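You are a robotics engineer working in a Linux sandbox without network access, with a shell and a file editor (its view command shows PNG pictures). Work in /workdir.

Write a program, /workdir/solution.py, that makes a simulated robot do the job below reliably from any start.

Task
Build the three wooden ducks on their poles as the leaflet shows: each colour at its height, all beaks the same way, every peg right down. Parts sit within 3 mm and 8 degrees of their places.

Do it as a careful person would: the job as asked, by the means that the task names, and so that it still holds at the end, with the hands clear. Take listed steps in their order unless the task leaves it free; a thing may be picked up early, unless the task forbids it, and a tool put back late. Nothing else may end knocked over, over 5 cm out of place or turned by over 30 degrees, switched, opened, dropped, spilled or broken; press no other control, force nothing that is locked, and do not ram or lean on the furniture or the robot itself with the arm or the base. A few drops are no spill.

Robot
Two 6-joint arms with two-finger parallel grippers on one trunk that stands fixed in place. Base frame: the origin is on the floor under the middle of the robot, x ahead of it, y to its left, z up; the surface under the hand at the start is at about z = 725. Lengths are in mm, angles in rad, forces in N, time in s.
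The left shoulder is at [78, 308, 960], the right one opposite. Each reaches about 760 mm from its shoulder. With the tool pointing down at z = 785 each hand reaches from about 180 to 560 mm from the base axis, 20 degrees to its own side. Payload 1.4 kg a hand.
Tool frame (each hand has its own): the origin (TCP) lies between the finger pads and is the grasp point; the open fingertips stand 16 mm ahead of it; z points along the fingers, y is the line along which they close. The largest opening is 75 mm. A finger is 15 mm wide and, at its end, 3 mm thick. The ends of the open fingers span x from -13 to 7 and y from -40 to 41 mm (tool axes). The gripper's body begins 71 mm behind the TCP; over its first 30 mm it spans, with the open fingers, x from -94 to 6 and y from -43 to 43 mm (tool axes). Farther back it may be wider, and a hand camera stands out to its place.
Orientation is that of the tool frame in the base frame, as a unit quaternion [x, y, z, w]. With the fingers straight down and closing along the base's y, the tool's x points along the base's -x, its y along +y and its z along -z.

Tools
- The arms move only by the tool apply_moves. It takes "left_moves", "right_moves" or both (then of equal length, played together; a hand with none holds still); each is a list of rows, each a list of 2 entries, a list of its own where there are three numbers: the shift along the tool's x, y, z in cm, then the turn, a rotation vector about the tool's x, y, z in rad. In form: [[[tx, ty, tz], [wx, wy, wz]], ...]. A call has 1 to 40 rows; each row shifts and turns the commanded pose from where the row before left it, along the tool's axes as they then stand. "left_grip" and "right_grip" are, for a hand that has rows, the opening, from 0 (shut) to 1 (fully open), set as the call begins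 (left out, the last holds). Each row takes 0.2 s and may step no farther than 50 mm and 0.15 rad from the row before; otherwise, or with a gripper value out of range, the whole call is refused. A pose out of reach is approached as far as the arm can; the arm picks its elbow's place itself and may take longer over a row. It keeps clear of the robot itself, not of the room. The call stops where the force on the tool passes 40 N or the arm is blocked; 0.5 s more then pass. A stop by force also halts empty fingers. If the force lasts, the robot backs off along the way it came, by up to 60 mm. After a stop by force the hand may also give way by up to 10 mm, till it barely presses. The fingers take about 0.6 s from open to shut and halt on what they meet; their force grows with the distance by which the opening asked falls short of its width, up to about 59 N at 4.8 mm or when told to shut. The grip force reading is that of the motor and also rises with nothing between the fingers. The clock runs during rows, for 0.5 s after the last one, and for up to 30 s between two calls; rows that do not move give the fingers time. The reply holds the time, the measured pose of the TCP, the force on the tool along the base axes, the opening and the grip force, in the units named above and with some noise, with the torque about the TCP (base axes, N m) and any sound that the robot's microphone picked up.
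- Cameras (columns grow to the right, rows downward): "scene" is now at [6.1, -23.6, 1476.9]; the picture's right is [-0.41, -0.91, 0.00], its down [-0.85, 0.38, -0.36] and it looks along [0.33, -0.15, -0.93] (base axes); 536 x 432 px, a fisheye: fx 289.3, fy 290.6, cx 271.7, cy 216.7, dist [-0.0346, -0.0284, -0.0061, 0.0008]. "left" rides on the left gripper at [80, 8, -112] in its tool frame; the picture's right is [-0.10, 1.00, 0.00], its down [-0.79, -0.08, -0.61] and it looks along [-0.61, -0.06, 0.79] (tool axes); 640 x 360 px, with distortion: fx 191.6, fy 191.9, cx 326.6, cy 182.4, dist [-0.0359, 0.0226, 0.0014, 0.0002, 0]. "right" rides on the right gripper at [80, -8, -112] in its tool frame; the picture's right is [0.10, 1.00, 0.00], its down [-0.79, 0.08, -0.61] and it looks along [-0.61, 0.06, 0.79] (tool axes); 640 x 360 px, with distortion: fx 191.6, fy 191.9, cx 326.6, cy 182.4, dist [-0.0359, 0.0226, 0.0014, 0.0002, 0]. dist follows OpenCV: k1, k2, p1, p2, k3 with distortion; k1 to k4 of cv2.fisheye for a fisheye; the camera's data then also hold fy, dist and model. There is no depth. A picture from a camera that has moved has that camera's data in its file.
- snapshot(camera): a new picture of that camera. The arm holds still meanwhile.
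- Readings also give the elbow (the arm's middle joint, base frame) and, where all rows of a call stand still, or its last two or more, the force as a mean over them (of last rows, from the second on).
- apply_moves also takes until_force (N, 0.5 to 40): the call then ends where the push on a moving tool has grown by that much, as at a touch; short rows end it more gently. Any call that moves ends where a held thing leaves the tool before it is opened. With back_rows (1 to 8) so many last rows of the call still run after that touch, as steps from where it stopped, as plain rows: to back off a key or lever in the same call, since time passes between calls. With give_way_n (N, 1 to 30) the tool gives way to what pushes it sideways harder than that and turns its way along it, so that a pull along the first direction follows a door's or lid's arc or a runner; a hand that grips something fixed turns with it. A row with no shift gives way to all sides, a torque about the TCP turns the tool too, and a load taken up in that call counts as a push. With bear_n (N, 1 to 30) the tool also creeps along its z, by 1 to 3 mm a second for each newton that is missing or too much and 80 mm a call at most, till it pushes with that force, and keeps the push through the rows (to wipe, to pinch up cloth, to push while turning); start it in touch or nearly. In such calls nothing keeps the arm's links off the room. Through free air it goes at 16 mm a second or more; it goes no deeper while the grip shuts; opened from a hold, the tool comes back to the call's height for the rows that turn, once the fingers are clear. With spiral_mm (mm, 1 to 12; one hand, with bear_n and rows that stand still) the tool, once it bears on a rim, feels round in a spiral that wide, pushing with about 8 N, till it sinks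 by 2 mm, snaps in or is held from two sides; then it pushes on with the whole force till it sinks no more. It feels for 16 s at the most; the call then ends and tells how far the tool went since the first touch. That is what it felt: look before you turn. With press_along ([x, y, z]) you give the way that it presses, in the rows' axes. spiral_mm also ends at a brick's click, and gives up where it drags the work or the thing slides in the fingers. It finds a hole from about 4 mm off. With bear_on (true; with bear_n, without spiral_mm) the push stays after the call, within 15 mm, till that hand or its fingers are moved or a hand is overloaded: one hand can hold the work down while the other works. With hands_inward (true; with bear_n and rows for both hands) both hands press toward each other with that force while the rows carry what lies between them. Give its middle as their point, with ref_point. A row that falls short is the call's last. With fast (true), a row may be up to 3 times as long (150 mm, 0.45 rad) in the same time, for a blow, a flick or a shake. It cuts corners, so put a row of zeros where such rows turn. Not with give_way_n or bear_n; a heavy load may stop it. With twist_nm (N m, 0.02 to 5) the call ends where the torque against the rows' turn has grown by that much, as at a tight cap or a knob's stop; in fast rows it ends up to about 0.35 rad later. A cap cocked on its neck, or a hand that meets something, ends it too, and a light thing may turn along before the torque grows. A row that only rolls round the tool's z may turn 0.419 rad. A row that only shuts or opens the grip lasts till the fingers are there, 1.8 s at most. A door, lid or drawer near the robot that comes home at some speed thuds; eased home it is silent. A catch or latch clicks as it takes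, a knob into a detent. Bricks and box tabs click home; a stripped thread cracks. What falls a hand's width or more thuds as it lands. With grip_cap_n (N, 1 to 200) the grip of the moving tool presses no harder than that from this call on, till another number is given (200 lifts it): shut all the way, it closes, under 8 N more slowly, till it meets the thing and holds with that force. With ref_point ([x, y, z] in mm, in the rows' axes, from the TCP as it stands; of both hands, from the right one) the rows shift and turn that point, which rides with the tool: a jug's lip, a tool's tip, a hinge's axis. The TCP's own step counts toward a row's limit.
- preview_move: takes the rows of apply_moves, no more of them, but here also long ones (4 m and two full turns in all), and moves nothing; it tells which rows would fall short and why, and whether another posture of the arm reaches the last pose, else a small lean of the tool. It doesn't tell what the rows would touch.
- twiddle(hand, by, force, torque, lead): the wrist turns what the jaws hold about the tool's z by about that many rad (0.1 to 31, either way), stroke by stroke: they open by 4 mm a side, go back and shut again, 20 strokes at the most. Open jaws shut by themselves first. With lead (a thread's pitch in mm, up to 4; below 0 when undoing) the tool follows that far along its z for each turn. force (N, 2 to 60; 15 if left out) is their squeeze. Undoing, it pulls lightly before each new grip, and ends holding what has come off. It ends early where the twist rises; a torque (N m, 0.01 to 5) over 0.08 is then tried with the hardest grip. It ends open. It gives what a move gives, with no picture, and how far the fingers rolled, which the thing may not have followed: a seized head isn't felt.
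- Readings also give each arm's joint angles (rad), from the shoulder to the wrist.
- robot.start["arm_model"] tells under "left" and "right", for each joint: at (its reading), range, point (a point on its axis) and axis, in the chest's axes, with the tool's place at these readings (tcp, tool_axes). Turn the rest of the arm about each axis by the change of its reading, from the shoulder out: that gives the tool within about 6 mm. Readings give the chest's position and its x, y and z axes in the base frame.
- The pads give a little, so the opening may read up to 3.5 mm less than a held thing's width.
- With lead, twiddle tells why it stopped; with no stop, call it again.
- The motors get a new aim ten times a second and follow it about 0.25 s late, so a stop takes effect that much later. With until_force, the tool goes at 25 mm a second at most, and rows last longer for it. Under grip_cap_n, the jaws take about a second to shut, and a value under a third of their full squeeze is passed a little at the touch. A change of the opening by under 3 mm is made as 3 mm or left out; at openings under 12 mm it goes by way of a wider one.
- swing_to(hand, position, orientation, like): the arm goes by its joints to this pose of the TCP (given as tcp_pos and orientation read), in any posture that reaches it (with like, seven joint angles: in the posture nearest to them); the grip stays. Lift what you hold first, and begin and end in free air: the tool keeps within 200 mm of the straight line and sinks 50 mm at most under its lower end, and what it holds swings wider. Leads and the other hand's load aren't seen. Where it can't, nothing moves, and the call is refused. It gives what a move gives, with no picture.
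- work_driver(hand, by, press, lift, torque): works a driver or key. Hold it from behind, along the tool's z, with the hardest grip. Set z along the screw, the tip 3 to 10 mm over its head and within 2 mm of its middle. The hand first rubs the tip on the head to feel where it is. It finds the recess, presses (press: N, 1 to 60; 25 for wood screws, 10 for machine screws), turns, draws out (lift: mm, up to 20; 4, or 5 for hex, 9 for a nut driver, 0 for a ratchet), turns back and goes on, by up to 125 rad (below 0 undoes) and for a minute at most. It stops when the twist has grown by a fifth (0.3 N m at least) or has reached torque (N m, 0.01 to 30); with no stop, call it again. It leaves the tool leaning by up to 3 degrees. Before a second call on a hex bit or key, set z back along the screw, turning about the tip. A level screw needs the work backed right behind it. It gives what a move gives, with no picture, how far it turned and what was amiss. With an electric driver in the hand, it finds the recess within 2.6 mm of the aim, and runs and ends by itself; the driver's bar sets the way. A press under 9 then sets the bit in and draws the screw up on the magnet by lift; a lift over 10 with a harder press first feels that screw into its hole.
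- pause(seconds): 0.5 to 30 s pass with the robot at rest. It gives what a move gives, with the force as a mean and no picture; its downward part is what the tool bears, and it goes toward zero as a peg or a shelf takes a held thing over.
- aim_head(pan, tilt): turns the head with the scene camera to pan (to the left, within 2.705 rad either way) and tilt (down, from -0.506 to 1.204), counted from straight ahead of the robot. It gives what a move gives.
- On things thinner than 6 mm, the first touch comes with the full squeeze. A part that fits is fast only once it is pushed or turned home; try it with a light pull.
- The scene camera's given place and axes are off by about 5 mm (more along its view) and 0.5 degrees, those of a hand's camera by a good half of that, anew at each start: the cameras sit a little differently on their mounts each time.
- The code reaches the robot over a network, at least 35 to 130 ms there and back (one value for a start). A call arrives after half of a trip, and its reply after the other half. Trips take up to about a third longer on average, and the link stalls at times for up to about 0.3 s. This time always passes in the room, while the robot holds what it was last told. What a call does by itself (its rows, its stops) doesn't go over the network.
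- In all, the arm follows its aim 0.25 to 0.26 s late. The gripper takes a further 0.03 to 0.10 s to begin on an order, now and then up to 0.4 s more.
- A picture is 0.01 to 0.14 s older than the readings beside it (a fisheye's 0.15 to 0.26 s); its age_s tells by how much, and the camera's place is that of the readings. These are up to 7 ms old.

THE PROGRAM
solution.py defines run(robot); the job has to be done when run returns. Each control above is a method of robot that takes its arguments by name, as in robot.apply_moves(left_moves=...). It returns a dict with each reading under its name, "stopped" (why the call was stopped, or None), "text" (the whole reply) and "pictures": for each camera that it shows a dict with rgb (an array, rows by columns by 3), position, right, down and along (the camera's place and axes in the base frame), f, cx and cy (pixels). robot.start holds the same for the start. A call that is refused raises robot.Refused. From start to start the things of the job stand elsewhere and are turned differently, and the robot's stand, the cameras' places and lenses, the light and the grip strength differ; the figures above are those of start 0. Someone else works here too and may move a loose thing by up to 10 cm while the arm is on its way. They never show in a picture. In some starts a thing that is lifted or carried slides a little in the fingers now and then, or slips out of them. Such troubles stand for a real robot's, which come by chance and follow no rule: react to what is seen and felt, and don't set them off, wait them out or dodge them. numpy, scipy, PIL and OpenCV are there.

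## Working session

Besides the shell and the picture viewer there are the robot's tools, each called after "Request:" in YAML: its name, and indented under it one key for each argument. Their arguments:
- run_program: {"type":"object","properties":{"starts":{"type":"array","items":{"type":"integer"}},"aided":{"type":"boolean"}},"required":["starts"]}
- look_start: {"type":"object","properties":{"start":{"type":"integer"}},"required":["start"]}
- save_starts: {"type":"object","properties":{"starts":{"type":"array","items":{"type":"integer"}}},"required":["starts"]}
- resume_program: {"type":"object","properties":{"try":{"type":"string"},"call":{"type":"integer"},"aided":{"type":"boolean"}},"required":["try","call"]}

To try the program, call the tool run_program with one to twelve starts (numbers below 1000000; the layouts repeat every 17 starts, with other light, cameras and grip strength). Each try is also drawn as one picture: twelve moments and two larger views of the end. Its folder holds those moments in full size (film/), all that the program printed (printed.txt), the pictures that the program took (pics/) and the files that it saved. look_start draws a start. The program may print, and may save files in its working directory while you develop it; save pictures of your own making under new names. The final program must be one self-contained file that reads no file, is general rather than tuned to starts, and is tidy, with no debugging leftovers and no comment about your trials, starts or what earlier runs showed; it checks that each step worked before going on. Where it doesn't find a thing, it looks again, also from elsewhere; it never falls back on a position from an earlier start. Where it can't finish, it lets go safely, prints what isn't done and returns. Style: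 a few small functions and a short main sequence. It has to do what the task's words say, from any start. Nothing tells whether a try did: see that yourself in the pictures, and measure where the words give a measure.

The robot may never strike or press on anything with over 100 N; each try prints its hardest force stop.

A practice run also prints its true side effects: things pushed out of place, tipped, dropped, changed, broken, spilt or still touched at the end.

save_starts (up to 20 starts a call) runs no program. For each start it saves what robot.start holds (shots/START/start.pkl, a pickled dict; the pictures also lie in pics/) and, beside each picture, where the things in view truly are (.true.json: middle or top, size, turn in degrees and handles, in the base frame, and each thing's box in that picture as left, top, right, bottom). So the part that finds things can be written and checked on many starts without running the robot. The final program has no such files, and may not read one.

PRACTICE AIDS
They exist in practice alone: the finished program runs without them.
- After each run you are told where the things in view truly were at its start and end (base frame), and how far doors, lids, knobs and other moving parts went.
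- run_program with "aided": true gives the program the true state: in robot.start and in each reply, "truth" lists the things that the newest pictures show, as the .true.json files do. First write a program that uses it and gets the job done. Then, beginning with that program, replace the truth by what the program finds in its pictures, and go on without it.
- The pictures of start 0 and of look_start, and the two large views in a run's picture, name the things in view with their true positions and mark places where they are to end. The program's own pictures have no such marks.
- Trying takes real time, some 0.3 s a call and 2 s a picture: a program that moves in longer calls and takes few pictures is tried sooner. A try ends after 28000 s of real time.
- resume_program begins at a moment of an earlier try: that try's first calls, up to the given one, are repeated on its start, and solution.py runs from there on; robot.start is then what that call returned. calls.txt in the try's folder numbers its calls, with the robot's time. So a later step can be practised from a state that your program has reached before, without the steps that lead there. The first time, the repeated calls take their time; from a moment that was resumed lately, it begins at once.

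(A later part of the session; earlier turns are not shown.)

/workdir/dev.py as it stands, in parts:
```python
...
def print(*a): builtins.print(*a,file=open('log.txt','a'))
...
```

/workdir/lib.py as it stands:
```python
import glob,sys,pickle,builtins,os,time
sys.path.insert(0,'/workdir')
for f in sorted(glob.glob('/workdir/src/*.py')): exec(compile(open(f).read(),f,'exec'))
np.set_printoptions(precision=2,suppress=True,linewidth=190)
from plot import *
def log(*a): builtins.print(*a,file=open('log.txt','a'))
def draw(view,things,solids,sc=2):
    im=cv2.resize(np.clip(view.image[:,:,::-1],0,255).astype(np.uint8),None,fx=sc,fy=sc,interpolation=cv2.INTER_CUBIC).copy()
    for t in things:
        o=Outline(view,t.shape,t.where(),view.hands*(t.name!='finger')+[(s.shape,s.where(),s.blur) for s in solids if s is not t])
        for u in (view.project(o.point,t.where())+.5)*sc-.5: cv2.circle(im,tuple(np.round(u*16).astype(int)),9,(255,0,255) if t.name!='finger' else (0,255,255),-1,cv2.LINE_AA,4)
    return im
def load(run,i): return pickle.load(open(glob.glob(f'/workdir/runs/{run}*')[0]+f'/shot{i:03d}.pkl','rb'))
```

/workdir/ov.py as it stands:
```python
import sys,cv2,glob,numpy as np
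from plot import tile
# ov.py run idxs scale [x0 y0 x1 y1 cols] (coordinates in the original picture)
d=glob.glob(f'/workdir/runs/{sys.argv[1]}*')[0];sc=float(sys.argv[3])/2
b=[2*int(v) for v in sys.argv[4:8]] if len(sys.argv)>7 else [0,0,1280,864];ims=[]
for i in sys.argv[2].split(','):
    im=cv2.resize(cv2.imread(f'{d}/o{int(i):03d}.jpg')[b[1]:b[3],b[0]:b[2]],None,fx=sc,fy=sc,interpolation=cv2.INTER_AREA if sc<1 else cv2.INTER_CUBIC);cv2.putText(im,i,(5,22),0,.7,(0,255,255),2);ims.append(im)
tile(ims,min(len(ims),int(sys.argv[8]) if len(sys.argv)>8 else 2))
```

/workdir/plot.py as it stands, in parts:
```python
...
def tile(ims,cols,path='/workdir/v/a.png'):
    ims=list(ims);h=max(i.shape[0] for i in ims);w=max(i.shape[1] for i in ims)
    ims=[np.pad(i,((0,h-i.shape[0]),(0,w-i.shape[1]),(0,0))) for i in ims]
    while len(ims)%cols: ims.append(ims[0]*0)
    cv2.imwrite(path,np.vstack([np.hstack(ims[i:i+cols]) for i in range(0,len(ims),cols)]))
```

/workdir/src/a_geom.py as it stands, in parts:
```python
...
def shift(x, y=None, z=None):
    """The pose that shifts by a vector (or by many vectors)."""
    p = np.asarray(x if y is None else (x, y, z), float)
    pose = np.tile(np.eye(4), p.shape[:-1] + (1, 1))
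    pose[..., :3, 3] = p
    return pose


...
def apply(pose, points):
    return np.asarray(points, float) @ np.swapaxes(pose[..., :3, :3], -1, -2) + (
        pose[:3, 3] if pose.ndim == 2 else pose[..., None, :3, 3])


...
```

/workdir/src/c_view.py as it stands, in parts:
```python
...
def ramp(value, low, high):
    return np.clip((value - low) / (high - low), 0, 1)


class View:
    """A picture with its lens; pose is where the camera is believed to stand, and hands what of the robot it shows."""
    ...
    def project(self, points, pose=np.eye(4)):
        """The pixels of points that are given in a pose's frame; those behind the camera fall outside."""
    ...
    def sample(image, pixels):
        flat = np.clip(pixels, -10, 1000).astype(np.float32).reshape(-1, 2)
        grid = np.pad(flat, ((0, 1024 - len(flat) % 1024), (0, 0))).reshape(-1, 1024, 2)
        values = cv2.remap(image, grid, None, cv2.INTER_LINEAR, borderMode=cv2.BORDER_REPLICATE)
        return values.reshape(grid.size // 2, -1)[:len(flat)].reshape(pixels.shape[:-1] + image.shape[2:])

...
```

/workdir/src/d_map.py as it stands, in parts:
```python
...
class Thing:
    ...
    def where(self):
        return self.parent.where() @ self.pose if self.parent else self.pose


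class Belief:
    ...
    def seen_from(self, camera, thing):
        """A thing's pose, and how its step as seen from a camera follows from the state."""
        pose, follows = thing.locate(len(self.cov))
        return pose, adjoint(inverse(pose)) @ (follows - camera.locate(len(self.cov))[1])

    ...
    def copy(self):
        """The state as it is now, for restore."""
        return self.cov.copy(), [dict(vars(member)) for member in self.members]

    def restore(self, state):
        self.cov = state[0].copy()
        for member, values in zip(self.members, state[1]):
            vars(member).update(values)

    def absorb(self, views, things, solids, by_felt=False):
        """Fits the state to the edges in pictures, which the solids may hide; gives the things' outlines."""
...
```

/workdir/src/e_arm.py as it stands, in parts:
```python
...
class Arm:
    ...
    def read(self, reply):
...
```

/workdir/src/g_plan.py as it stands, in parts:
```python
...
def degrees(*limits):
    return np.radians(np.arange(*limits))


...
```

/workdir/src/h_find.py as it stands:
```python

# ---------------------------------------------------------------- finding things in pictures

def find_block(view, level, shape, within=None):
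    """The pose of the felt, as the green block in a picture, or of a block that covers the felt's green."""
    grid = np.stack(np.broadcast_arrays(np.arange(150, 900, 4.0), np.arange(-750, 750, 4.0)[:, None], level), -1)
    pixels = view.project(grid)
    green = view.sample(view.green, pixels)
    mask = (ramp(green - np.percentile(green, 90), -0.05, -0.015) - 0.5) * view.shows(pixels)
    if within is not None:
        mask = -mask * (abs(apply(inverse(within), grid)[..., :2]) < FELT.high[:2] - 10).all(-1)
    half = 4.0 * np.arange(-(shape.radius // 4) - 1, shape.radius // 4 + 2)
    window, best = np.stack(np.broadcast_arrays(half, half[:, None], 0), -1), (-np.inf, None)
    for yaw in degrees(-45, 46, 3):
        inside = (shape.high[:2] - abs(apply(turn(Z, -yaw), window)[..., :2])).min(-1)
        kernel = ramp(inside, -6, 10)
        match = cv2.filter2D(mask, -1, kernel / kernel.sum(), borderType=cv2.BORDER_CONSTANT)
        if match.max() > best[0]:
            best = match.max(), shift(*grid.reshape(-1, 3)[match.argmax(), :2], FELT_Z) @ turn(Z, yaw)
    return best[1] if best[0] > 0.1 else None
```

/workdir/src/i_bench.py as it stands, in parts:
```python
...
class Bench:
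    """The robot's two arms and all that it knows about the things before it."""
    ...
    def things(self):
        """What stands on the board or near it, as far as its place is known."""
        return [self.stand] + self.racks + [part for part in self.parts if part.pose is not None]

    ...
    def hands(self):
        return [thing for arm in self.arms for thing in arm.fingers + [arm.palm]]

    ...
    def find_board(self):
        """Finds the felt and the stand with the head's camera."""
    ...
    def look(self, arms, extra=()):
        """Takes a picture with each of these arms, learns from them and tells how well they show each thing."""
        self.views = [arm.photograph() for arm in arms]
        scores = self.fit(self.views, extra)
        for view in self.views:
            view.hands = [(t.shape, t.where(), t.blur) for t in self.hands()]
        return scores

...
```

Request:
run_program:
  starts: [17,18,19,21,23,24,26,27,28,29,31,32]
  aided: true

```text
start 17: the program ran to its end; ended at 86 s after 39 calls; force stops 0; side effects: none; picture: runs/027_start17/film.png
truly, at the start (base frame, mm): short pole middle [400.0, -395.0, 783.0], turned -90.0 degrees; red duck body middle [428.0, 309.0, 746.0], turned 32.0 degrees; duck neck middle [346.0, -117.0, 753.0], turned 81.0 degrees; duck head middle [514.0, 310.0, 738.0], turned -55.0 degrees; long pole middle [400.0, -455.0, 813.0], turned -90.0 degrees; yellow duck body middle [510.0, 119.0, 750.0], turned -90.0 degrees; duck neck middle [370.0, -368.0, 762.0], turned -23.0 degrees; duck head middle [385.0, 39.0, 743.0], turned 131.0 degrees; middle pole middle [400.0, -335.0, 798.0], turned -90.0 degrees; blue duck body middle [375.0, 214.0, 750.0], turned 130.0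 degrees; duck neck middle [410.0, -521.0, 762.0], turned -131.0 degrees; duck head middle [344.0, 109.0, 739.0], turned -152.0 degrees; walnut stand middle [510.0, -115.0, 749.0], turned -90.0 degrees; duck kit board middle [500.0, -115.0, 736.0], turned -90.0 degrees
truly, at the end (base frame, mm): short pole middle [400.0, -395.0, 783.0], turned -90.0 degrees; red duck body middle [428.0, 309.0, 746.0], turned 32.0 degrees; duck neck middle [346.0, -117.0, 753.0], turned 81.0 degrees; duck head middle [514.0, 310.0, 738.0], turned -55.0 degrees; long pole middle [400.0, -455.0, 813.0], turned -90.0 degrees; yellow duck body middle [510.0, 119.0, 750.0], turned -90.0 degrees; duck neck middle [370.0, -368.0, 762.0], turned -23.0 degrees; duck head middle [385.0, 39.0, 743.0], turned 131.0 degrees; middle pole middle [400.0, -335.0, 798.0], turned -90.0 degrees; blue duck body middle [375.0, 214.0, 750.0], turned 130.0 degrees; duck neck middle [410.0, -521.0, 762.0], turned -131.0 degrees; duck head middle [344.0, 109.0, 739.0], turned -152.0 degrees
truly, parts that move: ginger sweet carton back flap turns from 0 (shut) to 108 (open) degrees: 106 at the start, 106 to 106 on the way, 106 at the end

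start 18: the program ran to its end; ended at 82 s after 39 calls; force stops 0; side effects: none; picture: runs/027_start18/film.png
truly, at the start (base frame, mm): short pole middle [500.0, -245.0, 783.0], turned -90.0 degrees; red duck body middle [463.0, 44.0, 750.0], turned -131.0 degrees; duck neck middle [474.0, -93.0, 762.0], turned -97.0 degrees; duck head middle [616.0, 323.0, 743.0], turned -15.0 degrees; long pole middle [500.0, -305.0, 813.0], turned -90.0 degrees; yellow duck body middle [558.0, 440.0, 750.0], turned -177.0 degrees; duck neck middle [467.0, -330.0, 762.0], turned -125.0 degrees; duck head middle [445.0, 453.0, 734.0], turned -104.0 degrees; middle pole middle [500.0, -185.0, 798.0], turned -90.0 degrees; blue duck body middle [489.0, 355.0, 750.0], turned 115.0 degrees; duck neck middle [652.0, -248.0, 762.0], turned -47.0 degrees; duck head middle [440.0, 145.0, 738.0], turned -27.0 degrees; walnut stand middle [610.0, 35.0, 749.0], turned -90.0 degrees; duck kit board middle [600.0, 35.0, 736.0], turned -90.0 degrees
truly, at the end (base frame, mm): short pole middle [500.0, -245.0, 783.0], turned -90.0 degrees; red duck body middle [463.0, 44.0, 750.0], turned -131.0 degrees; duck neck middle [474.0, -93.0, 762.0], turned -97.0 degrees; duck head middle [616.0, 323.0, 743.0], turned -15.0 degrees; long pole middle [500.0, -305.0, 813.0], turned -90.0 degrees; yellow duck body middle [558.0, 440.0, 750.0], turned -177.0 degrees; duck neck middle [467.0, -330.0, 762.0], turned -125.0 degrees; duck head middle [445.0, 453.0, 734.0], turned -104.0 degrees; middle pole middle [500.0, -185.0, 798.0], turned -90.0 degrees; blue duck body middle [489.0, 355.0, 750.0], turned 115.0 degrees; duck head middle [440.0, 145.0, 738.0], turned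 -27.0 degrees
truly, parts that move: ginger sweet carton back flap turns from 0 (shut) to 108 (open) degrees: 106 at the start, 106 to 106 on the way, 106 at the end; ginger sweet carton left flap turns from 0 (shut) to 108 (open) degrees: 100 at the start, 100 to 100 on the way, 100 at the end; ginger sweet carton right flap turns from 0 (shut) to 108 (open) degrees: 98 at the start, 98 to 98 on the way, 98 at the end

start 19: the program ran to its end; ended at 79 s after 39 calls; force stops 0; side effects: none; picture: runs/027_start19/film.png
truly, at the start (base frame, mm): short pole middle [450.0, -245.0, 783.0], turned -90.0 degrees; red duck body middle [382.0, 79.0, 736.0], turned 90.0 degrees; duck neck middle [447.0, -114.0, 762.0], turned 158.0 degrees; duck head middle [456.0, 356.0, 743.0], turned -112.0 degrees; long pole middle [450.0, -305.0, 813.0], turned -90.0 degrees; yellow duck body middle [389.0, 218.0, 741.0], turned 96.0 degrees; duck neck middle [465.0, -361.0, 762.0], turned 18.0 degrees; duck head middle [387.0, 434.0, 738.0], turned 13.0 degrees; middle pole middle [450.0, -185.0, 798.0], turned -90.0 degrees; blue duck body middle [586.0, 286.0, 750.0], turned 3.0 degrees; duck neck middle [493.0, -212.0, 762.0], turned 146.0 degrees; duck head middle [395.0, 345.0, 734.0], turned -105.0 degrees; walnut stand middle [560.0, 35.0, 749.0], turned -90.0 degrees; duck kit board middle [550.0, 35.0, 736.0], turned -90.0 degrees
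truly, at the end (base frame, mm): short pole middle [450.0, -245.0, 783.0], turned -90.0 degrees; red duck body middle [382.0, 79.0, 736.0], turned 90.0 degrees; duck neck middle [447.0, -114.0, 762.0], turned 158.0 degrees; duck head middle [456.0, 356.0, 743.0], turned -112.0 degrees; long pole middle [450.0, -305.0, 813.0], turned -90.0 degrees; yellow duck body middle [389.0, 218.0, 741.0], turned 96.0 degrees; duck neck middle [465.0, -361.0, 762.0], turned 18.0 degrees; duck head middle [387.0, 434.0, 738.0], turned 13.0 degrees; middle pole middle [450.0, -185.0, 798.0], turned -90.0 degrees; blue duck body middle [586.0, 286.0, 750.0], turned 3.0 degrees; duck neck middle [493.0, -212.0, 762.0], turned 146.0 degrees; duck head middle [395.0, 345.0, 734.0], turned -105.0 degrees
truly, parts that move: ginger sweet carton back flap turns from 0 (shut) to 108 (open) degrees: 106 at the start, 106 to 106 on the way, 106 at the end; ginger sweet carton left flap turns from 0 (shut) to 108 (open) degrees: 100 at the start, 100 to 100 on the way, 100 at the end

start 21: the program ran to its end; ended at 79 s after 39 calls; force stops 0; side effects: none; picture: runs/027_start21/film.png
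truly, at the start (base frame, mm): short pole middle [500.0, -395.0, 783.0], turned -90.0 degrees; red duck body middle [440.0, 196.0, 746.0], turned -179.0 degrees; duck neck middle [627.0, -285.0, 762.0], turned 23.0 degrees; duck head middle [576.0, 307.0, 739.0], turned 118.0 degrees; long pole middle [500.0, -455.0, 813.0], turned -90.0 degrees; yellow duck body middle [564.0, 87.0, 750.0], turned 68.0 degrees; duck neck middle [629.0, -378.0, 762.0], turned 32.0 degrees; duck head middle [495.0, 280.0, 743.0], turned -97.0 degrees; middle pole middle [500.0, -335.0, 798.0], turned -90.0 degrees; blue duck body middle [493.0, -117.0, 750.0], turned 106.0 degrees; duck neck middle [517.0, -510.0, 762.0], turned 61.0 degrees; duck head middle [632.0, 281.0, 743.0], turned -16.0 degrees
truly, at the end (base frame, mm): short pole middle [500.0, -395.0, 783.0], turned -90.0 degrees; red duck body middle [440.0, 196.0, 746.0], turned -179.0 degrees; duck neck middle [627.0, -285.0, 762.0], turned 23.0 degrees; duck head middle [576.0, 307.0, 739.0], turned 118.0 degrees; long pole middle [500.0, -455.0, 813.0], turned -90.0 degrees; yellow duck body middle [564.0, 87.0, 750.0], turned 68.0 degrees; duck neck middle [629.0, -378.0, 762.0], turned 32.0 degrees; duck head middle [495.0, 280.0, 743.0], turned -97.0 degrees; middle pole middle [500.0, -335.0, 798.0], turned -90.0 degrees; blue duck body middle [493.0, -117.0, 750.0], turned 106.0 degrees; duck neck middle [517.0, -510.0, 762.0], turned 61.0 degrees; duck head middle [632.0, 281.0, 743.0], turned -16.0 degrees
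truly, parts that move: ginger sweet carton back flap turns from 0 (shut) to 108 (open) degrees: 106 at the start, 106 to 106 on the way, 106 at the end; ginger sweet carton left flap turns from 0 (shut) to 108 (open) degrees: 100 at the start, 100 to 100 on the way, 100 at the end

start 23: the program ran to its end; ended at 88 s after 39 calls; force stops 0; side effects: none; picture: runs/027_start23/film.png
truly, at the start (base frame, mm): short pole middle [400.0, -195.0, 783.0], turned -90.0 degrees; red duck body middle [387.0, 464.0, 750.0], turned 104.0 degrees; duck neck middle [397.0, -24.0, 762.0], turned 81.0 degrees; duck head middle [504.0, 416.0, 743.0], turned -97.0 degrees; long pole middle [400.0, -255.0, 813.0], turned -90.0 degrees; yellow duck body middle [519.0, 313.0, 750.0], turned 29.0 degrees; duck neck middle [327.0, -177.0, 732.0], turned -84.0 degrees; duck head middle [391.0, 267.0, 743.0], turned 23.0 degrees; middle pole middle [400.0, -135.0, 798.0], turned -90.0 degrees; blue duck body middle [338.0, 186.0, 746.0], turned -119.0 degrees; duck neck middle [479.0, -323.0, 762.0], turned 81.0 degrees; duck head middle [441.0, 508.0, 739.0], turned -76.0 degrees; walnut stand middle [510.0, 85.0, 749.0], turned -90.0 degrees; duck kit board middle [500.0, 85.0, 736.0], turned -90.0 degrees; ginger sweet carton left flap middle [624.0, -680.0, 941.0], turned to 100.0 degrees (shut 0.0, open 108.0); ginger sweet carton back flap middle [715.0, -546.0, 940.0], turned to 106.0 degrees (shut 0.0, open 108.0)
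truly, at the end (base frame, mm): short pole middle [400.0, -195.0, 783.0], turned -90.0 degrees; red duck body middle [387.0, 464.0, 750.0], turned 104.0 degrees; duck neck middle [397.0, -24.0, 762.0], turned 81.0 degrees; duck head middle [504.0, 416.0, 743.0], turned -97.0 degrees; long pole middle [400.0, -255.0, 813.0], turned -90.0 degrees; yellow duck body middle [519.0, 313.0, 750.0], turned 29.0 degrees; duck neck middle [327.0, -177.0, 732.0], turned -84.0 degrees; duck head middle [391.0, 267.0, 743.0], turned 23.0 degrees; middle pole middle [400.0, -135.0, 798.0], turned -90.0 degrees; blue duck body middle [338.0, 186.0, 746.0], turned -119.0 degrees; duck neck middle [479.0, -323.0, 762.0], turned 81.0 degrees; duck head middle [441.0, 508.0, 739.0], turned -76.0 degrees
truly, parts that move: ginger sweet carton left flap turns from 0 (shut) to 108 (open) degrees: 100 at the start, 100 to 100 on the way, 100 at the end; ginger sweet carton back flap turns from 0 (shut) to 108 (open) degrees: 106 at the start, 106 to 106 on the way, 106 at the end

start 24: the program ran to its end; ended at 80 s after 39 calls; force stops 0; side effects: none; picture: runs/027_start24/film.png
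truly, at the start (base frame, mm): short pole middle [450.0, -345.0, 783.0], turned -90.0 degrees; red duck body middle [421.0, 280.0, 750.0], turned -123.0 degrees; duck neck middle [377.0, -218.0, 732.0], turned -85.0 degrees; duck head middle [456.0, 110.0, 743.0], turned -107.0 degrees; long pole middle [450.0, -405.0, 813.0], turned -90.0 degrees; yellow duck body middle [560.0, 169.0, 750.0], turned -90.0 degrees; duck neck middle [554.0, -314.0, 762.0], turned -95.0 degrees; duck head middle [441.0, 193.0, 743.0], turned -150.0 degrees; middle pole middle [450.0, -285.0, 798.0], turned -90.0 degrees; blue duck body middle [413.0, 11.0, 750.0], turned 119.0 degrees; duck neck middle [546.0, -482.0, 753.0], turned 36.0 degrees; duck head middle [436.0, 361.0, 737.0], turned -138.0 degrees
truly, at the end (base frame, mm): short pole middle [450.0, -345.0, 783.0], turned -90.0 degrees; red duck body middle [421.0, 280.0, 750.0], turned -123.0 degrees; duck neck middle [377.0, -218.0, 732.0], turned -85.0 degrees; duck head middle [456.0, 110.0, 743.0], turned -107.0 degrees; long pole middle [450.0, -405.0, 813.0], turned -90.0 degrees; yellow duck body middle [560.0, 169.0, 750.0], turned -90.0 degrees; duck neck middle [554.0, -314.0, 762.0], turned -95.0 degrees; duck head middle [441.0, 193.0, 743.0], turned -150.0 degrees; middle pole middle [450.0, -285.0, 798.0], turned -90.0 degrees; blue duck body middle [413.0, 11.0, 750.0], turned 119.0 degrees; duck neck middle [546.0, -482.0, 753.0], turned 36.0 degrees; duck head middle [436.0, 361.0, 737.0], turned -138.0 degrees
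truly, parts that move: ginger sweet carton back flap turns from 0 (shut) to 108 (open) degrees: 106 at the start, 106 to 106 on the way, 106 at the end; ginger sweet carton left flap turns from 0 (shut) to 108 (open) degrees: 100 at the start, 100 to 100 on the way, 100 at the end

start 26: the program ran to its end; ended at 77 s after 39 calls; force stops 0; side effects: none; picture: runs/027_start26/film.png
truly, at the start (base frame, mm): short pole middle [400.0, -295.0, 783.0], turned -90.0 degrees; red duck body middle [484.0, 197.0, 750.0], turned -22.0 degrees; duck neck middle [372.0, -70.0, 762.0], turned -87.0 degrees; duck head middle [502.0, 256.0, 743.0], turned 146.0 degrees; long pole middle [400.0, -355.0, 813.0], turned -90.0 degrees; yellow duck body middle [524.0, 389.0, 750.0], turned -76.0 degrees; duck neck middle [561.0, -382.0, 762.0], turned 81.0 degrees; duck head middle [378.0, 399.0, 743.0], turned 80.0 degrees; middle pole middle [400.0, -235.0, 798.0], turned -90.0 degrees; blue duck body middle [342.0, -7.0, 746.0], turned -173.0 degrees; duck neck middle [594.0, -271.0, 762.0], turned 7.0 degrees; duck head middle [331.0, 172.0, 734.0], turned -14.0 degrees; duck kit board middle [500.0, -15.0, 736.0], turned -90.0 degrees; walnut stand middle [510.0, -15.0, 749.0], turned -90.0 degrees
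truly, at the end (base frame, mm): short pole middle [400.0, -295.0, 783.0], turned -90.0 degrees; red duck body middle [484.0, 197.0, 750.0], turned -22.0 degrees; duck neck middle [372.0, -70.0, 762.0], turned -87.0 degrees; duck head middle [502.0, 256.0, 743.0], turned 146.0 degrees; long pole middle [400.0, -355.0, 813.0], turned -90.0 degrees; yellow duck body middle [524.0, 389.0, 750.0], turned -76.0 degrees; duck neck middle [561.0, -382.0, 762.0], turned 81.0 degrees; duck head middle [378.0, 399.0, 743.0], turned 80.0 degrees; middle pole middle [400.0, -235.0, 798.0], turned -90.0 degrees; blue duck body middle [342.0, -7.0, 746.0], turned -173.0 degrees; duck neck middle [594.0, -271.0, 762.0], turned 7.0 degrees; duck head middle [331.0, 172.0, 734.0], turned -14.0 degrees
truly, parts that move: ginger sweet carton back flap turns from 0 (shut) to 108 (open) degrees: 106 at the start, 106 to 106 on the way, 106 at the end; ginger sweet carton left flap turns from 0 (shut) to 108 (open) degrees: 100 at the start, 100 to 100 on the way, 100 at the end

start 27: the program ran to its end; ended at 96 s after 48 calls; force stops 0; side effects: none; picture: runs/027_start27/film.png
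truly, at the start (base frame, mm): short pole middle [500.0, -345.0, 783.0], turned -90.0 degrees; red duck body middle [482.0, -16.0, 750.0], turned 84.0 degrees; duck neck middle [476.0, -145.0, 762.0], turned 152.0 degrees; duck head middle [449.0, 240.0, 741.0], turned 166.0 degrees; long pole middle [500.0, -405.0, 813.0], turned -90.0 degrees; yellow duck body middle [532.0, 317.0, 750.0], turned 93.0 degrees; duck neck middle [468.0, -376.0, 762.0], turned -168.0 degrees; duck head middle [432.0, 111.0, 737.0], turned 12.0 degrees; middle pole middle [500.0, -285.0, 798.0], turned -90.0 degrees; blue duck body middle [550.0, 146.0, 750.0], turned 129.0 degrees; duck neck middle [588.0, -445.0, 762.0], turned 25.0 degrees; duck head middle [625.0, 109.0, 743.0], turned 10.0 degrees; duck kit board middle [600.0, -65.0, 736.0], turned -90.0 degrees; walnut stand middle [610.0, -65.0, 749.0], turned -90.0 degrees
truly, at the end (base frame, mm): short pole middle [500.0, -345.0, 783.0], turned -90.0 degrees; red duck body middle [482.0, -16.0, 750.0], turned 84.0 degrees; duck neck middle [476.0, -145.0, 762.0], turned 152.0 degrees; duck head middle [449.0, 240.0, 741.0], turned 166.0 degrees; long pole middle [500.0, -405.0, 813.0], turned -90.0 degrees; yellow duck body middle [532.0, 317.0, 750.0], turned 93.0 degrees; duck neck middle [468.0, -376.0, 762.0], turned -168.0 degrees; duck head middle [432.0, 111.0, 737.0], turned 12.0 degrees; middle pole middle [500.0, -285.0, 798.0], turned -90.0 degrees; blue duck body middle [550.0, 146.0, 750.0], turned 129.0 degrees; duck head middle [625.0, 109.0, 743.0], turned 10.0 degrees
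truly, parts that move: ginger sweet carton back flap turns from 0 (shut) to 108 (open) degrees: 106 at the start, 106 to 106 on the way, 106 at the end; ginger sweet carton left flap turns from 0 (shut) to 108 (open) degrees: 100 at the start, 100 to 100 on the way, 100 at the end

start 28: the program ran to its end; ended at 87 s after 39 calls; force stops 0; side effects: none; picture: runs/027_start28/film.png
truly, at the start (base frame, mm): short pole middle [450.0, -245.0, 783.0], turned -90.0 degrees; red duck body middle [445.0, 298.0, 750.0], turned -175.0 degrees; duck neck middle [423.0, -95.0, 762.0], turned -26.0 degrees; duck head middle [417.0, 198.0, 743.0], turned -105.0 degrees; long pole middle [450.0, -305.0, 813.0], turned -90.0 degrees; yellow duck body middle [525.0, 229.0, 750.0], turned -27.0 degrees; duck neck middle [579.0, -300.0, 762.0], turned 66.0 degrees; duck head middle [525.0, 455.0, 739.0], turned 52.0 degrees; middle pole middle [450.0, -185.0, 798.0], turned -90.0 degrees; blue duck body middle [397.0, 46.0, 749.0], turned 55.0 degrees; duck neck middle [495.0, -275.0, 762.0], turned 77.0 degrees; duck head middle [459.0, 347.0, 743.0], turned -31.0 degrees; walnut stand middle [560.0, 35.0, 749.0], turned -90.0 degrees; duck kit board middle [550.0, 35.0, 736.0], turned -90.0 degrees
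truly, at the end (base frame, mm): short pole middle [450.0, -245.0, 783.0], turned -90.0 degrees; red duck body middle [445.0, 298.0, 750.0], turned -175.0 degrees; duck neck middle [423.0, -95.0, 762.0], turned -26.0 degrees; duck head middle [417.0, 198.0, 743.0], turned -105.0 degrees; long pole middle [450.0, -305.0, 813.0], turned -90.0 degrees; yellow duck body middle [525.0, 229.0, 750.0], turned -27.0 degrees; duck neck middle [579.0, -300.0, 762.0], turned 66.0 degrees; duck head middle [525.0, 455.0, 739.0], turned 52.0 degrees; middle pole middle [450.0, -185.0, 798.0], turned -90.0 degrees; blue duck body middle [397.0, 46.0, 749.0], turned 55.0 degrees; duck neck middle [495.0, -275.0, 762.0], turned 77.0 degrees; duck head middle [459.0, 347.0, 743.0], turned -31.0 degrees
truly, parts that move: ginger sweet carton back flap turns from 0 (shut) to 108 (open) degrees: 106 at the start, 106 to 106 on the way, 106 at the end; ginger sweet carton left flap turns from 0 (shut) to 108 (open) degrees: 100 at the start, 100 to 100 on the way, 100 at the end

start 29: the program ran to its end; ended at 86 s after 39 calls; force stops 0; side effects: none; picture: runs/027_start29/film.png
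truly, at the start (base frame, mm): short pole middle [400.0, -395.0, 783.0], turned -90.0 degrees; red duck body middle [376.0, 88.0, 750.0], turned 68.0 degrees; duck neck middle [437.0, -302.0, 762.0], turned -169.0 degrees; duck head middle [332.0, 180.0, 734.0], turned -61.0 degrees; long pole middle [400.0, -455.0, 813.0], turned -90.0 degrees; yellow duck body middle [341.0, -156.0, 746.0], turned 149.0 degrees; duck neck middle [460.0, -507.0, 762.0], turned -83.0 degrees; duck head middle [464.0, 317.0, 734.0], turned -17.0 degrees; middle pole middle [400.0, -335.0, 798.0], turned -90.0 degrees; blue duck body middle [358.0, -6.0, 750.0], turned 155.0 degrees; duck neck middle [525.0, -404.0, 762.0], turned 85.0 degrees; duck head middle [398.0, -83.0, 743.0], turned 152.0 degrees; walnut stand middle [510.0, -115.0, 749.0], turned -90.0 degrees; duck kit board middle [500.0, -115.0, 736.0], turned -90.0 degrees
truly, at the end (base frame, mm): short pole middle [400.0, -395.0, 783.0], turned -90.0 degrees; red duck body middle [376.0, 88.0, 750.0], turned 68.0 degrees; duck neck middle [437.0, -302.0, 762.0], turned -169.0 degrees; duck head middle [332.0, 180.0, 734.0], turned -61.0 degrees; long pole middle [400.0, -455.0, 813.0], turned -90.0 degrees; yellow duck body middle [341.0, -156.0, 746.0], turned 149.0 degrees; duck neck middle [460.0, -507.0, 762.0], turned -83.0 degrees; duck head middle [464.0, 317.0, 734.0], turned -17.0 degrees; middle pole middle [400.0, -335.0, 798.0], turned -90.0 degrees; blue duck body middle [358.0, -6.0, 750.0], turned 155.0 degrees; duck neck middle [525.0, -404.0, 762.0], turned 85.0 degrees; duck head middle [398.0, -83.0, 743.0], turned 152.0 degrees
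truly, parts that move: ginger sweet carton back flap turns from 0 (shut) to 108 (open) degrees: 106 at the start, 106 to 106 on the way, 106 at the end; ginger sweet carton left flap turns from 0 (shut) to 108 (open) degrees: 100 at the start, 100 to 100 on the way, 100 at the end

start 31: the program ran to its end; ended at 77 s after 39 calls; force stops 0; side effects: none; picture: runs/027_start31/film.png
truly, at the start (base frame, mm): short pole middle [450.0, -245.0, 783.0], turned -90.0 degrees; red duck body middle [379.0, 313.0, 736.0], turned 95.0 degrees; duck neck middle [460.0, -133.0, 762.0], turned 88.0 degrees; duck head middle [559.0, 302.0, 743.0], turned 114.0 degrees; long pole middle [450.0, -305.0, 813.0], turned -90.0 degrees; yellow duck body middle [428.0, 138.0, 750.0], turned -135.0 degrees; duck neck middle [395.0, -322.0, 753.0], turned -141.0 degrees; duck head middle [582.0, 386.0, 743.0], turned -91.0 degrees; middle pole middle [450.0, -185.0, 798.0], turned -90.0 degrees; blue duck body middle [406.0, 426.0, 750.0], turned 124.0 degrees; duck neck middle [568.0, -231.0, 762.0], turned -113.0 degrees; duck head middle [574.0, 458.0, 734.0], turned 7.0 degrees
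truly, at the end (base frame, mm): short pole middle [450.0, -245.0, 783.0], turned -90.0 degrees; red duck body middle [379.0, 313.0, 736.0], turned 95.0 degrees; duck neck middle [460.0, -133.0, 762.0], turned 88.0 degrees; duck head middle [559.0, 302.0, 743.0], turned 114.0 degrees; long pole middle [450.0, -305.0, 813.0], turned -90.0 degrees; yellow duck body middle [428.0, 138.0, 750.0], turned -135.0 degrees; duck neck middle [395.0, -322.0, 753.0], turned -141.0 degrees; duck head middle [582.0, 386.0, 743.0], turned -91.0 degrees; middle pole middle [450.0, -185.0, 798.0], turned -90.0 degrees; blue duck body middle [406.0, 426.0, 750.0], turned 124.0 degrees; duck neck middle [568.0, -231.0, 762.0], turned -113.0 degrees; duck head middle [574.0, 458.0, 734.0], turned 7.0 degrees
truly, parts that move: ginger sweet carton back flap turns from 0 (shut) to 108 (open) degrees: 106 at the start, 106 to 106 on the way, 106 at the end; ginger sweet carton left flap turns from 0 (shut) to 108 (open) degrees: 100 at the start, 100 to 100 on the way, 100 at the end

start 32: the program ran to its end; ended at 79 s after 39 calls; force stops 0; side effects: none; picture: runs/027_start32/film.png
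truly, at the start (base frame, mm): short pole middle [400.0, -295.0, 783.0], turned -90.0 degrees; red duck body middle [372.0, 70.0, 750.0], turned 65.0 degrees; duck neck middle [346.0, -153.0, 753.0], turned -133.0 degrees; duck head middle [413.0, 175.0, 743.0], turned 165.0 degrees; long pole middle [400.0, -355.0, 813.0], turned -90.0 degrees; yellow duck body middle [473.0, 263.0, 750.0], turned 40.0 degrees; duck neck middle [345.0, -330.0, 753.0], turned 86.0 degrees; duck head middle [371.0, 380.0, 743.0], turned -74.0 degrees; middle pole middle [400.0, -235.0, 798.0], turned -90.0 degrees; blue duck body middle [345.0, 248.0, 749.0], turned 8.0 degrees; duck neck middle [493.0, -409.0, 762.0], turned 74.0 degrees; duck head middle [486.0, 378.0, 743.0], turned 176.0 degrees; walnut stand middle [510.0, -15.0, 749.0], turned -90.0 degrees; duck kit board middle [500.0, -15.0, 736.0], turned -90.0 degrees
truly, at the end (base frame, mm): short pole middle [400.0, -295.0, 783.0], turned -90.0 degrees; red duck body middle [372.0, 70.0, 750.0], turned 65.0 degrees; duck neck middle [346.0, -153.0, 753.0], turned -133.0 degrees; duck head middle [413.0, 175.0, 743.0], turned 165.0 degrees; long pole middle [400.0, -355.0, 813.0], turned -90.0 degrees; yellow duck body middle [473.0, 263.0, 750.0], turned 40.0 degrees; duck neck middle [345.0, -330.0, 753.0], turned 86.0 degrees; duck head middle [371.0, 380.0, 743.0], turned -74.0 degrees; middle pole middle [400.0, -235.0, 798.0], turned -90.0 degrees; blue duck body middle [345.0, 248.0, 749.0], turned 8.0 degrees; duck neck middle [493.0, -409.0, 762.0], turned 74.0 degrees; duck head middle [486.0, 378.0, 743.0], turned 176.0 degrees
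truly, parts that move: ginger sweet carton back flap turns from 0 (shut) to 108 (open) degrees: 106 at the start, 106 to 106 on the way, 106 at the end; ginger sweet carton left flap turns from 0 (shut) to 108 (open) degrees: 100 at the start, 100 to 100 on the way, 100 at the end
```

```bash
cd /workdir; for d in runs/027*; do echo $d $(head -1 $d/log.txt | cut -c1-90); grep shot $d/log.txt | sed 's/.*felt \([0-9.]*\).*/\1/' | tr '\n' ' '; tail -2 $d/log.txt | tr '\n' ' ' | sed 's/  */ /g' | cut -c1-130; echo; done; grep -n "aim_head\|snapshot" runs/027_start27/calls.txt | head
```

```text
runs/027_start17 [ 506. -116.11 734. ] -0.19278016317295102 [ 517.23 -116.22 734. ] -0.14379703463160
0.94 0.81 0.90 0.85 0.92 0.92 0.93 0.51 0.81 0.28 0.79 0.45 0.92 0.72 seen [0. 0.29 1.27 1.82 3.93] 14 [ 505.7 -116.1 734. ] -0.18250857164770867 [ 515.58 -116.71 734. ] -0.38012389375125777 

runs/027_start18 [606.84 40.49 734. ] 0.8510533738309177 [618.78 41.87 734. ] 1.2229593771295795
0.88 0.89 0.90 0.91 0.86 0.90 0.90 0.99 0.98 0.93 0.82 0.95 0.96 0.95 seen [0. 0. 1. 1.63 4.11] 14 [606.71 40.6 734. ] 0.7985044146245419 [616.76 40.25 734. ] 0.7739950292685477 

runs/027_start19 [555.87 39.08 734. ] 0.15824425435996547 [567.45 42.51 734. ] 0.08560630549245923
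0.96 0.86 0.98 0.97 0.98 0.90 0.94 0.98 0.95 0.99 0.91 0.95 0.99 0.97 seen [0. 0.3 1.14 1.76 3.51] 14 [555.6 39.15 734. ] 0.17668194088195985 [565.52 38.96 734. ] 0.14739027303430985 

runs/027_start21 [ 608.62 -111.81 734. ] -0.1533393567736298 [ 621.94 -111.75 734. ] 0.0482282287150353
0.91 0.94 0.92 0.90 0.85 0.94 0.93 0.93 0.95 0.95 0.94 0.98 0.92 0.96 seen [0. 0.44 1.3 1.78 4.18] 14 [ 608.37 -111.87 734. ] -0.10079963049544761 [ 618.45 -112.33 734. ] -0.11821476728892655 

runs/027_start23 [503.29 81.91 734. ] 0.2276841454207798 [514.88 84.1 734. ] 0.27068920406070196
0.92 0.94 0.94 0.95 0.91 0.99 0.95 0.94 0.95 0.99 0.93 0.96 0.93 0.94 seen [0. 0.51 1.1 1.75 4.39] 14 [503.09 82.14 734. ] 0.1629296343521951 [513.09 81.99 734. ] 0.19973270232715104 

runs/027_start24 [552.62 -65.22 734. ] 0.3147303884301618 [564.62 -64.33 734. ] 0.3030171457502064
0.94 0.93 0.89 0.87 0.88 0.90 0.93 0.83 0.98 0.98 0.97 0.95 0.89 0.96 seen [0. 0.41 1.11 1.73 3.44] 14 [552.79 -65.11 734. ] 0.2923357956624288 [562.91 -65.61 734. ] 0.23906664470260747 

runs/027_start26 [502.93 -3.31 734. ] 0.24024083722261294 [514.98 -2.98 734. ] 0.2017666887620467
0.91 0.79 0.93 0.90 0.89 0.92 0.95 0.95 0.98 0.93 0.94 0.86 0.97 0.95 seen [0. 0.42 1.26 1.79 3.81] 14 [503.03 -3.48 734. ] 0.31531017239672876 [512.94 -3.59 734. ] 0.2503102327150385 

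runs/027_start27 [600.55 -64.46 734. ] 0.16795637201131083 [614.24 -61.62 734. ] -0.15222476006979557
0.96 0.94 0.95 0.94 0.96 0.96 0.95 0.99 0.98 0.95 0.94 0.92 0.91 0.98 seen [0. 0. 1.01 1.66 3.81] 14 [600.7 -64.19 734. ] 0.15671960155663095 [610.84 -64.84 734. ] 0.13186271313462847 

runs/027_start28 [561.75 34.63 734. ] -0.142281044748751 [574.04 35.34 734. ] -0.03648357512561736
0.90 0.91 0.94 0.91 0.96 0.92 0.92 0.89 0.95 0.91 0.90 0.94 0.97 0.93 seen [0. 0.3 1.16 1.82 3.43] 14 [561.67 34.67 734. ] -0.11986677700163795 [571.65 34.32 734. ] -0.1443816559556387 

runs/027_start29 [ 496.5 -109.87 734. ] -0.39809094515798854 [ 507.87 -110.4 734. ] -0.39478205231406
0.87 0.98 0.90 0.97 0.98 0.92 0.91 0.93 0.79 0.94 0.90 0.97 0.95 0.94 seen [0. 0.35 1.33 1.77 3.64] 14 [ 496.59 -110.13 734. ] -0.35131711886790085 [ 506.54 -110.47 734. ] -0.4125577328887221 

runs/027_start31 [560.47 47.92 734. ] 0.1695125440383931 [573.99 42.5 734. ] 0.312861514162002
0.89 0.93 0.91 0.93 0.90 0.94 0.94 0.88 0.96 0.97 0.90 0.98 0.98 0.96 seen [0. 0.16 1.11 1.67 4.09] 14 [560.64 47.31 734. ] 0.2572312226234624 [570.36 47.04 734. ] 0.280432229995467 

runs/027_start32 [503.48 -18.7 734. ] -0.08977058733894572 [514.28 -17.87 734. ] -0.10313405744132793
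0.94 0.89 0.92 0.92 0.90 0.95 0.90 0.78 0.92 0.90 0.95 0.94 0.91 0.95 seen [0. 0.55 1.22 1.81 4.02] 14 [503.54 -18.52 734. ] -0.09172092515753223 [513.11 -19.08 734. ] -0.1589494066778713 

5:5 9.8 s aim_head
7:7 10.9 s snapshot
8:8 12.7 s aim_head
10:10 13.8 s snapshot
11:11 15.8 s aim_head
13:13 16.9 s snapshot
14:14 18.7 s aim_head
16:16 19.8 s snapshot
18:18 25.3 s snapshot
20:20 28.8 s snapshot
```

```bash
cd /workdir; grep shot runs/027_start17/log.txt | tail -8; python3 ov.py 027_start17 7,8,9,10,11,12 0.75 0 0 640 360 3; cp v/a.png v/b.png; cat > t26.py <<'E'
from lib import *
ims=[]
for i in range(2):
    p=load('027_start27',i);view=View(p)
    felt=find_block(view,FELT_Z,FELT);stand=None if felt is None else find_block(view,FELT_Z+15,STAND,felt);print(None if felt is None else felt[:3,3],stand is None)
    grid = np.stack(np.broadcast_arrays(np.arange(150, 900, 4.0), np.arange(-750, 750, 4.0)[:, None], 749), -1);px=view.project(grid);g=view.sample(view.green,px);print(np.percentile(g,90))
    ims+=[view.sample(view.image,px)[...,::-1].astype(np.uint8),cv2.cvtColor((255*ramp(g-np.percentile(g,90),-.05,-.015)).astype(np.uint8),8)]
tile(ims,4)
E
python3 t26.py
```

```text
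    shot 7 r [ 0.3  5.9 -8.7] felt 0.93 stand 0.86 t 0.4
    shot 8 r [ 7.1 -2.3  0.1] felt 0.51 stand 0.26 t 0.3
    shot 9 r [ 2.7  2.3 -1.1] felt 0.81 stand 0.64 t 0.2
    shot 10 r [ 0.1 -0.1  0. ] felt 0.28 stand 0.03 t 0.2
    shot 11 r [ 0.6 -0.4 -1.7] felt 0.79 stand 0.68 t 0.3
    shot 12 r [0.8 0.1 2.4] felt 0.45 stand 0.42 t 0.2
    shot 13 r [-3.1  3.6  8.3] felt 0.92 stand 0.85 t 0.2
    shot 14 r [-2.5 -1.8  3.3] felt 0.72 stand 0.64 t 0.3
None True
0.0225115
None True
0.023251725
```

View /workdir/v/b.png

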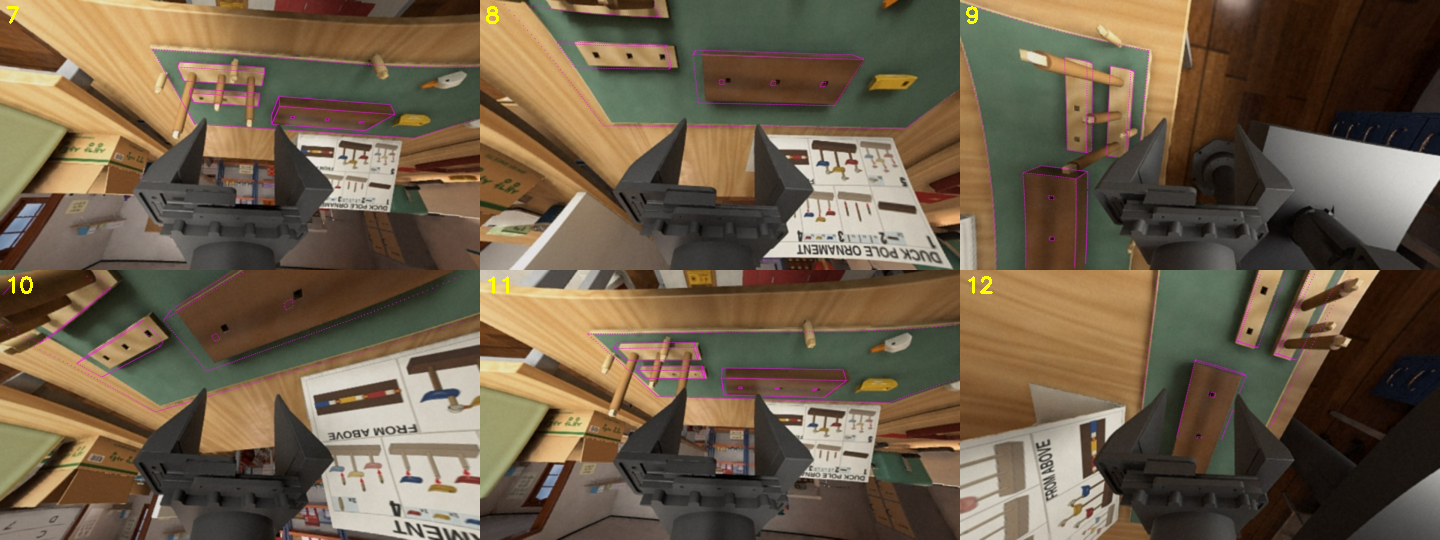

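View /workdir/v/a.png

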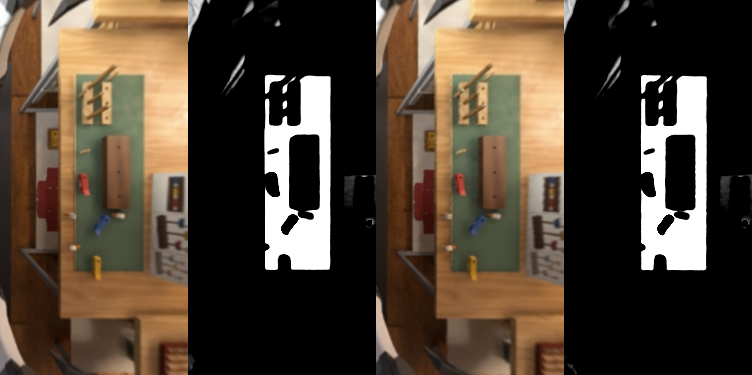

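```bash
cd /workdir; sed -i 's/return best\[1\] if best\[0\] > 0.1 else None/return best[1] if best[0] > -0.05 else None/' src/h_find.py
cat > replay.py <<'E'
import lib
from lib import *
class Fake:
    def __init__(s,run):
        s.shots=[pickle.load(open(f,'rb')) for f in sorted(glob.glob(glob.glob(f'/workdir/runs/{run}*')[0]+'/shot*.pkl'))]
        first={c:[p for p in s.shots if p['cam']==c][0] for c in('left','right')}
        s.start={k:v for c in first for k,v in first[c]['read'].items() if k.startswith(c)};s.start['pictures']=first;s.n=0
    def aim_head(s,**k): pass
    def pause(s,**k): pass
    def snapshot(s,camera):
        p=s.shots[s.n];assert p['cam']==camera;s.n+=1;return {'pictures':{camera:p}}
def begin(run):
    r=Fake(run);b=Bench(r);b.find_board()
    while r.shots[r.n]['cam']=='scene': r.n+=1
    return b
def step(b):
    p=b.robot.shots[b.robot.n]
    for a in b.arms: a.read(p['read'])
    a=b.arms[p['cam']=='right'];return a,b.look([a],a.fingers)
def truth(b):
    """true things, carried into the believed frame"""
    tr={}
    for p in b.robot.shots:
        for t in p['truth'] or []:
            if any(w in t['name'] for w in('pole','duck neck','duck head','body')): tr[t['name'],tuple(np.round(np.array(t['centre'])/20))]=t
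    out=[]
    for t in tr.values():
        if all(np.linalg.norm(np.subtract(t['centre'],o['centre']))>8 for o in out): out.append(t)
    c=[t for t in out if 'long pole' in t['name']][0]['centre'];M=b.felt.where()@shift(-c[0]-100,-c[1]-340,-734)
    return [dict(t,centre=apply(M,t['centre'])) for t in out]
RUNS=['026_start20']+[os.path.basename(d) for d in sorted(glob.glob('/workdir/runs/027*'))]
E
cat > t27.py <<'E'
from replay import *
b=begin('027_start17')
for k in range(14):
    p=b.robot.shots[b.robot.n]
    if k in(7,):
        a=b.arms[1]
        for x in b.arms: x.read(p['read'])
        link=b.belief.seen_from(a.camera,b.stand)[1];print('prior sd',np.sqrt(np.diag(link@b.belief.cov@link.T))*[1,1,1,1000,1000,1000])
        link=b.belief.seen_from(a.camera,b.felt)[1];print('prior sd',np.sqrt(np.diag(link@b.belief.cov@link.T))*[1,1,1,1000,1000,1000])
        v=View(p,a.camera);v.pose=a.camera.where();im0=draw(v,[b.felt]+b.things(),b.things(),1)
        st=b.belief.copy();b.belief.absorb([v],[b.felt,b.stand]+b.racks,b.things()+b.hands(),by_felt=True);im1=draw(v,[b.felt]+b.things(),b.things(),1)
        b.belief.restore(st)
        tile([im0,im1],2)
    a,sc=step(b);print(k+1,a.name,'%.2f'%sc[b.felt],sc[b.stand] and round(sc[b.stand],2),np.degrees(a.errors[:6]).round(1),a.errors[12:15].round(1))
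E
python3 t27.py
```

```text
1 left 0.94 0.9 [ 0.2  1.  -0.8  0.8  1.  -2.7] [ 6.4 -0.2  2.3]
2 left 0.81 0.07 [ 0.6  0.2 -0.2  1.1  1.6 -2.7] [10.1 -0.7 -0.3]
3 left 0.90 0.86 [ 0.6 -0.3  0.8  0.7  1.2 -2.4] [13.  -1.6  1.6]
4 left 0.85 0.83 [ 0.5  0.1  0.5  0.9  1.2 -2.6] [12.3 -2.4  0.7]
5 left 0.92 0.86 [ 0.2 -0.1  0.7  0.8  1.1 -3. ] [12.3 -5.   1.4]
6 left 0.92 0.91 [ 0.2 -0.   0.6  0.9  1.1 -2.9] [12.4 -4.6  1.6]
7 right 0.93 0.86 [ 1.1  2.6 -0.3  1.7  0.2 -0.8] [ 6.9 -0.2  3.9]
prior sd [ 3.66  4.49  7.49 11.14  8.51  8.05]
prior sd [ 3.66  4.47  7.47 11.15  8.5   8.02]
8 right 0.53 0.24 [ 0.8  1.4 -0.   1.5  0.1 -1. ] [12.5  0.3  2.8]
9 right 0.80 0.64 [ 0.1  2.2 -2.2  3.4  0.1 -2.1] [10.9  4.9 -5.1]
10 right 0.29 0.04 [ 0.   2.2 -2.2  3.4  0.1 -2.1] [10.8  5.  -5.2]
11 right 0.79 0.68 [-0.3  3.3 -2.2  3.4 -0.8 -2.8] [11.4  6.5 -5.7]
12 right 0.45 0.42 [-0.2  3.4 -2.1  3.4 -0.5 -2.8] [11.8  6.6 -5.7]
13 right 0.93 0.85 [-1.1  2.7 -2.5  4.5 -1.7 -2.8] [13.1  5.5 -8.8]
14 right 0.72 0.64 [-1.6  2.6 -2.6  4.7 -1.9 -2.8] [13.5  5.7 -9.6]
```

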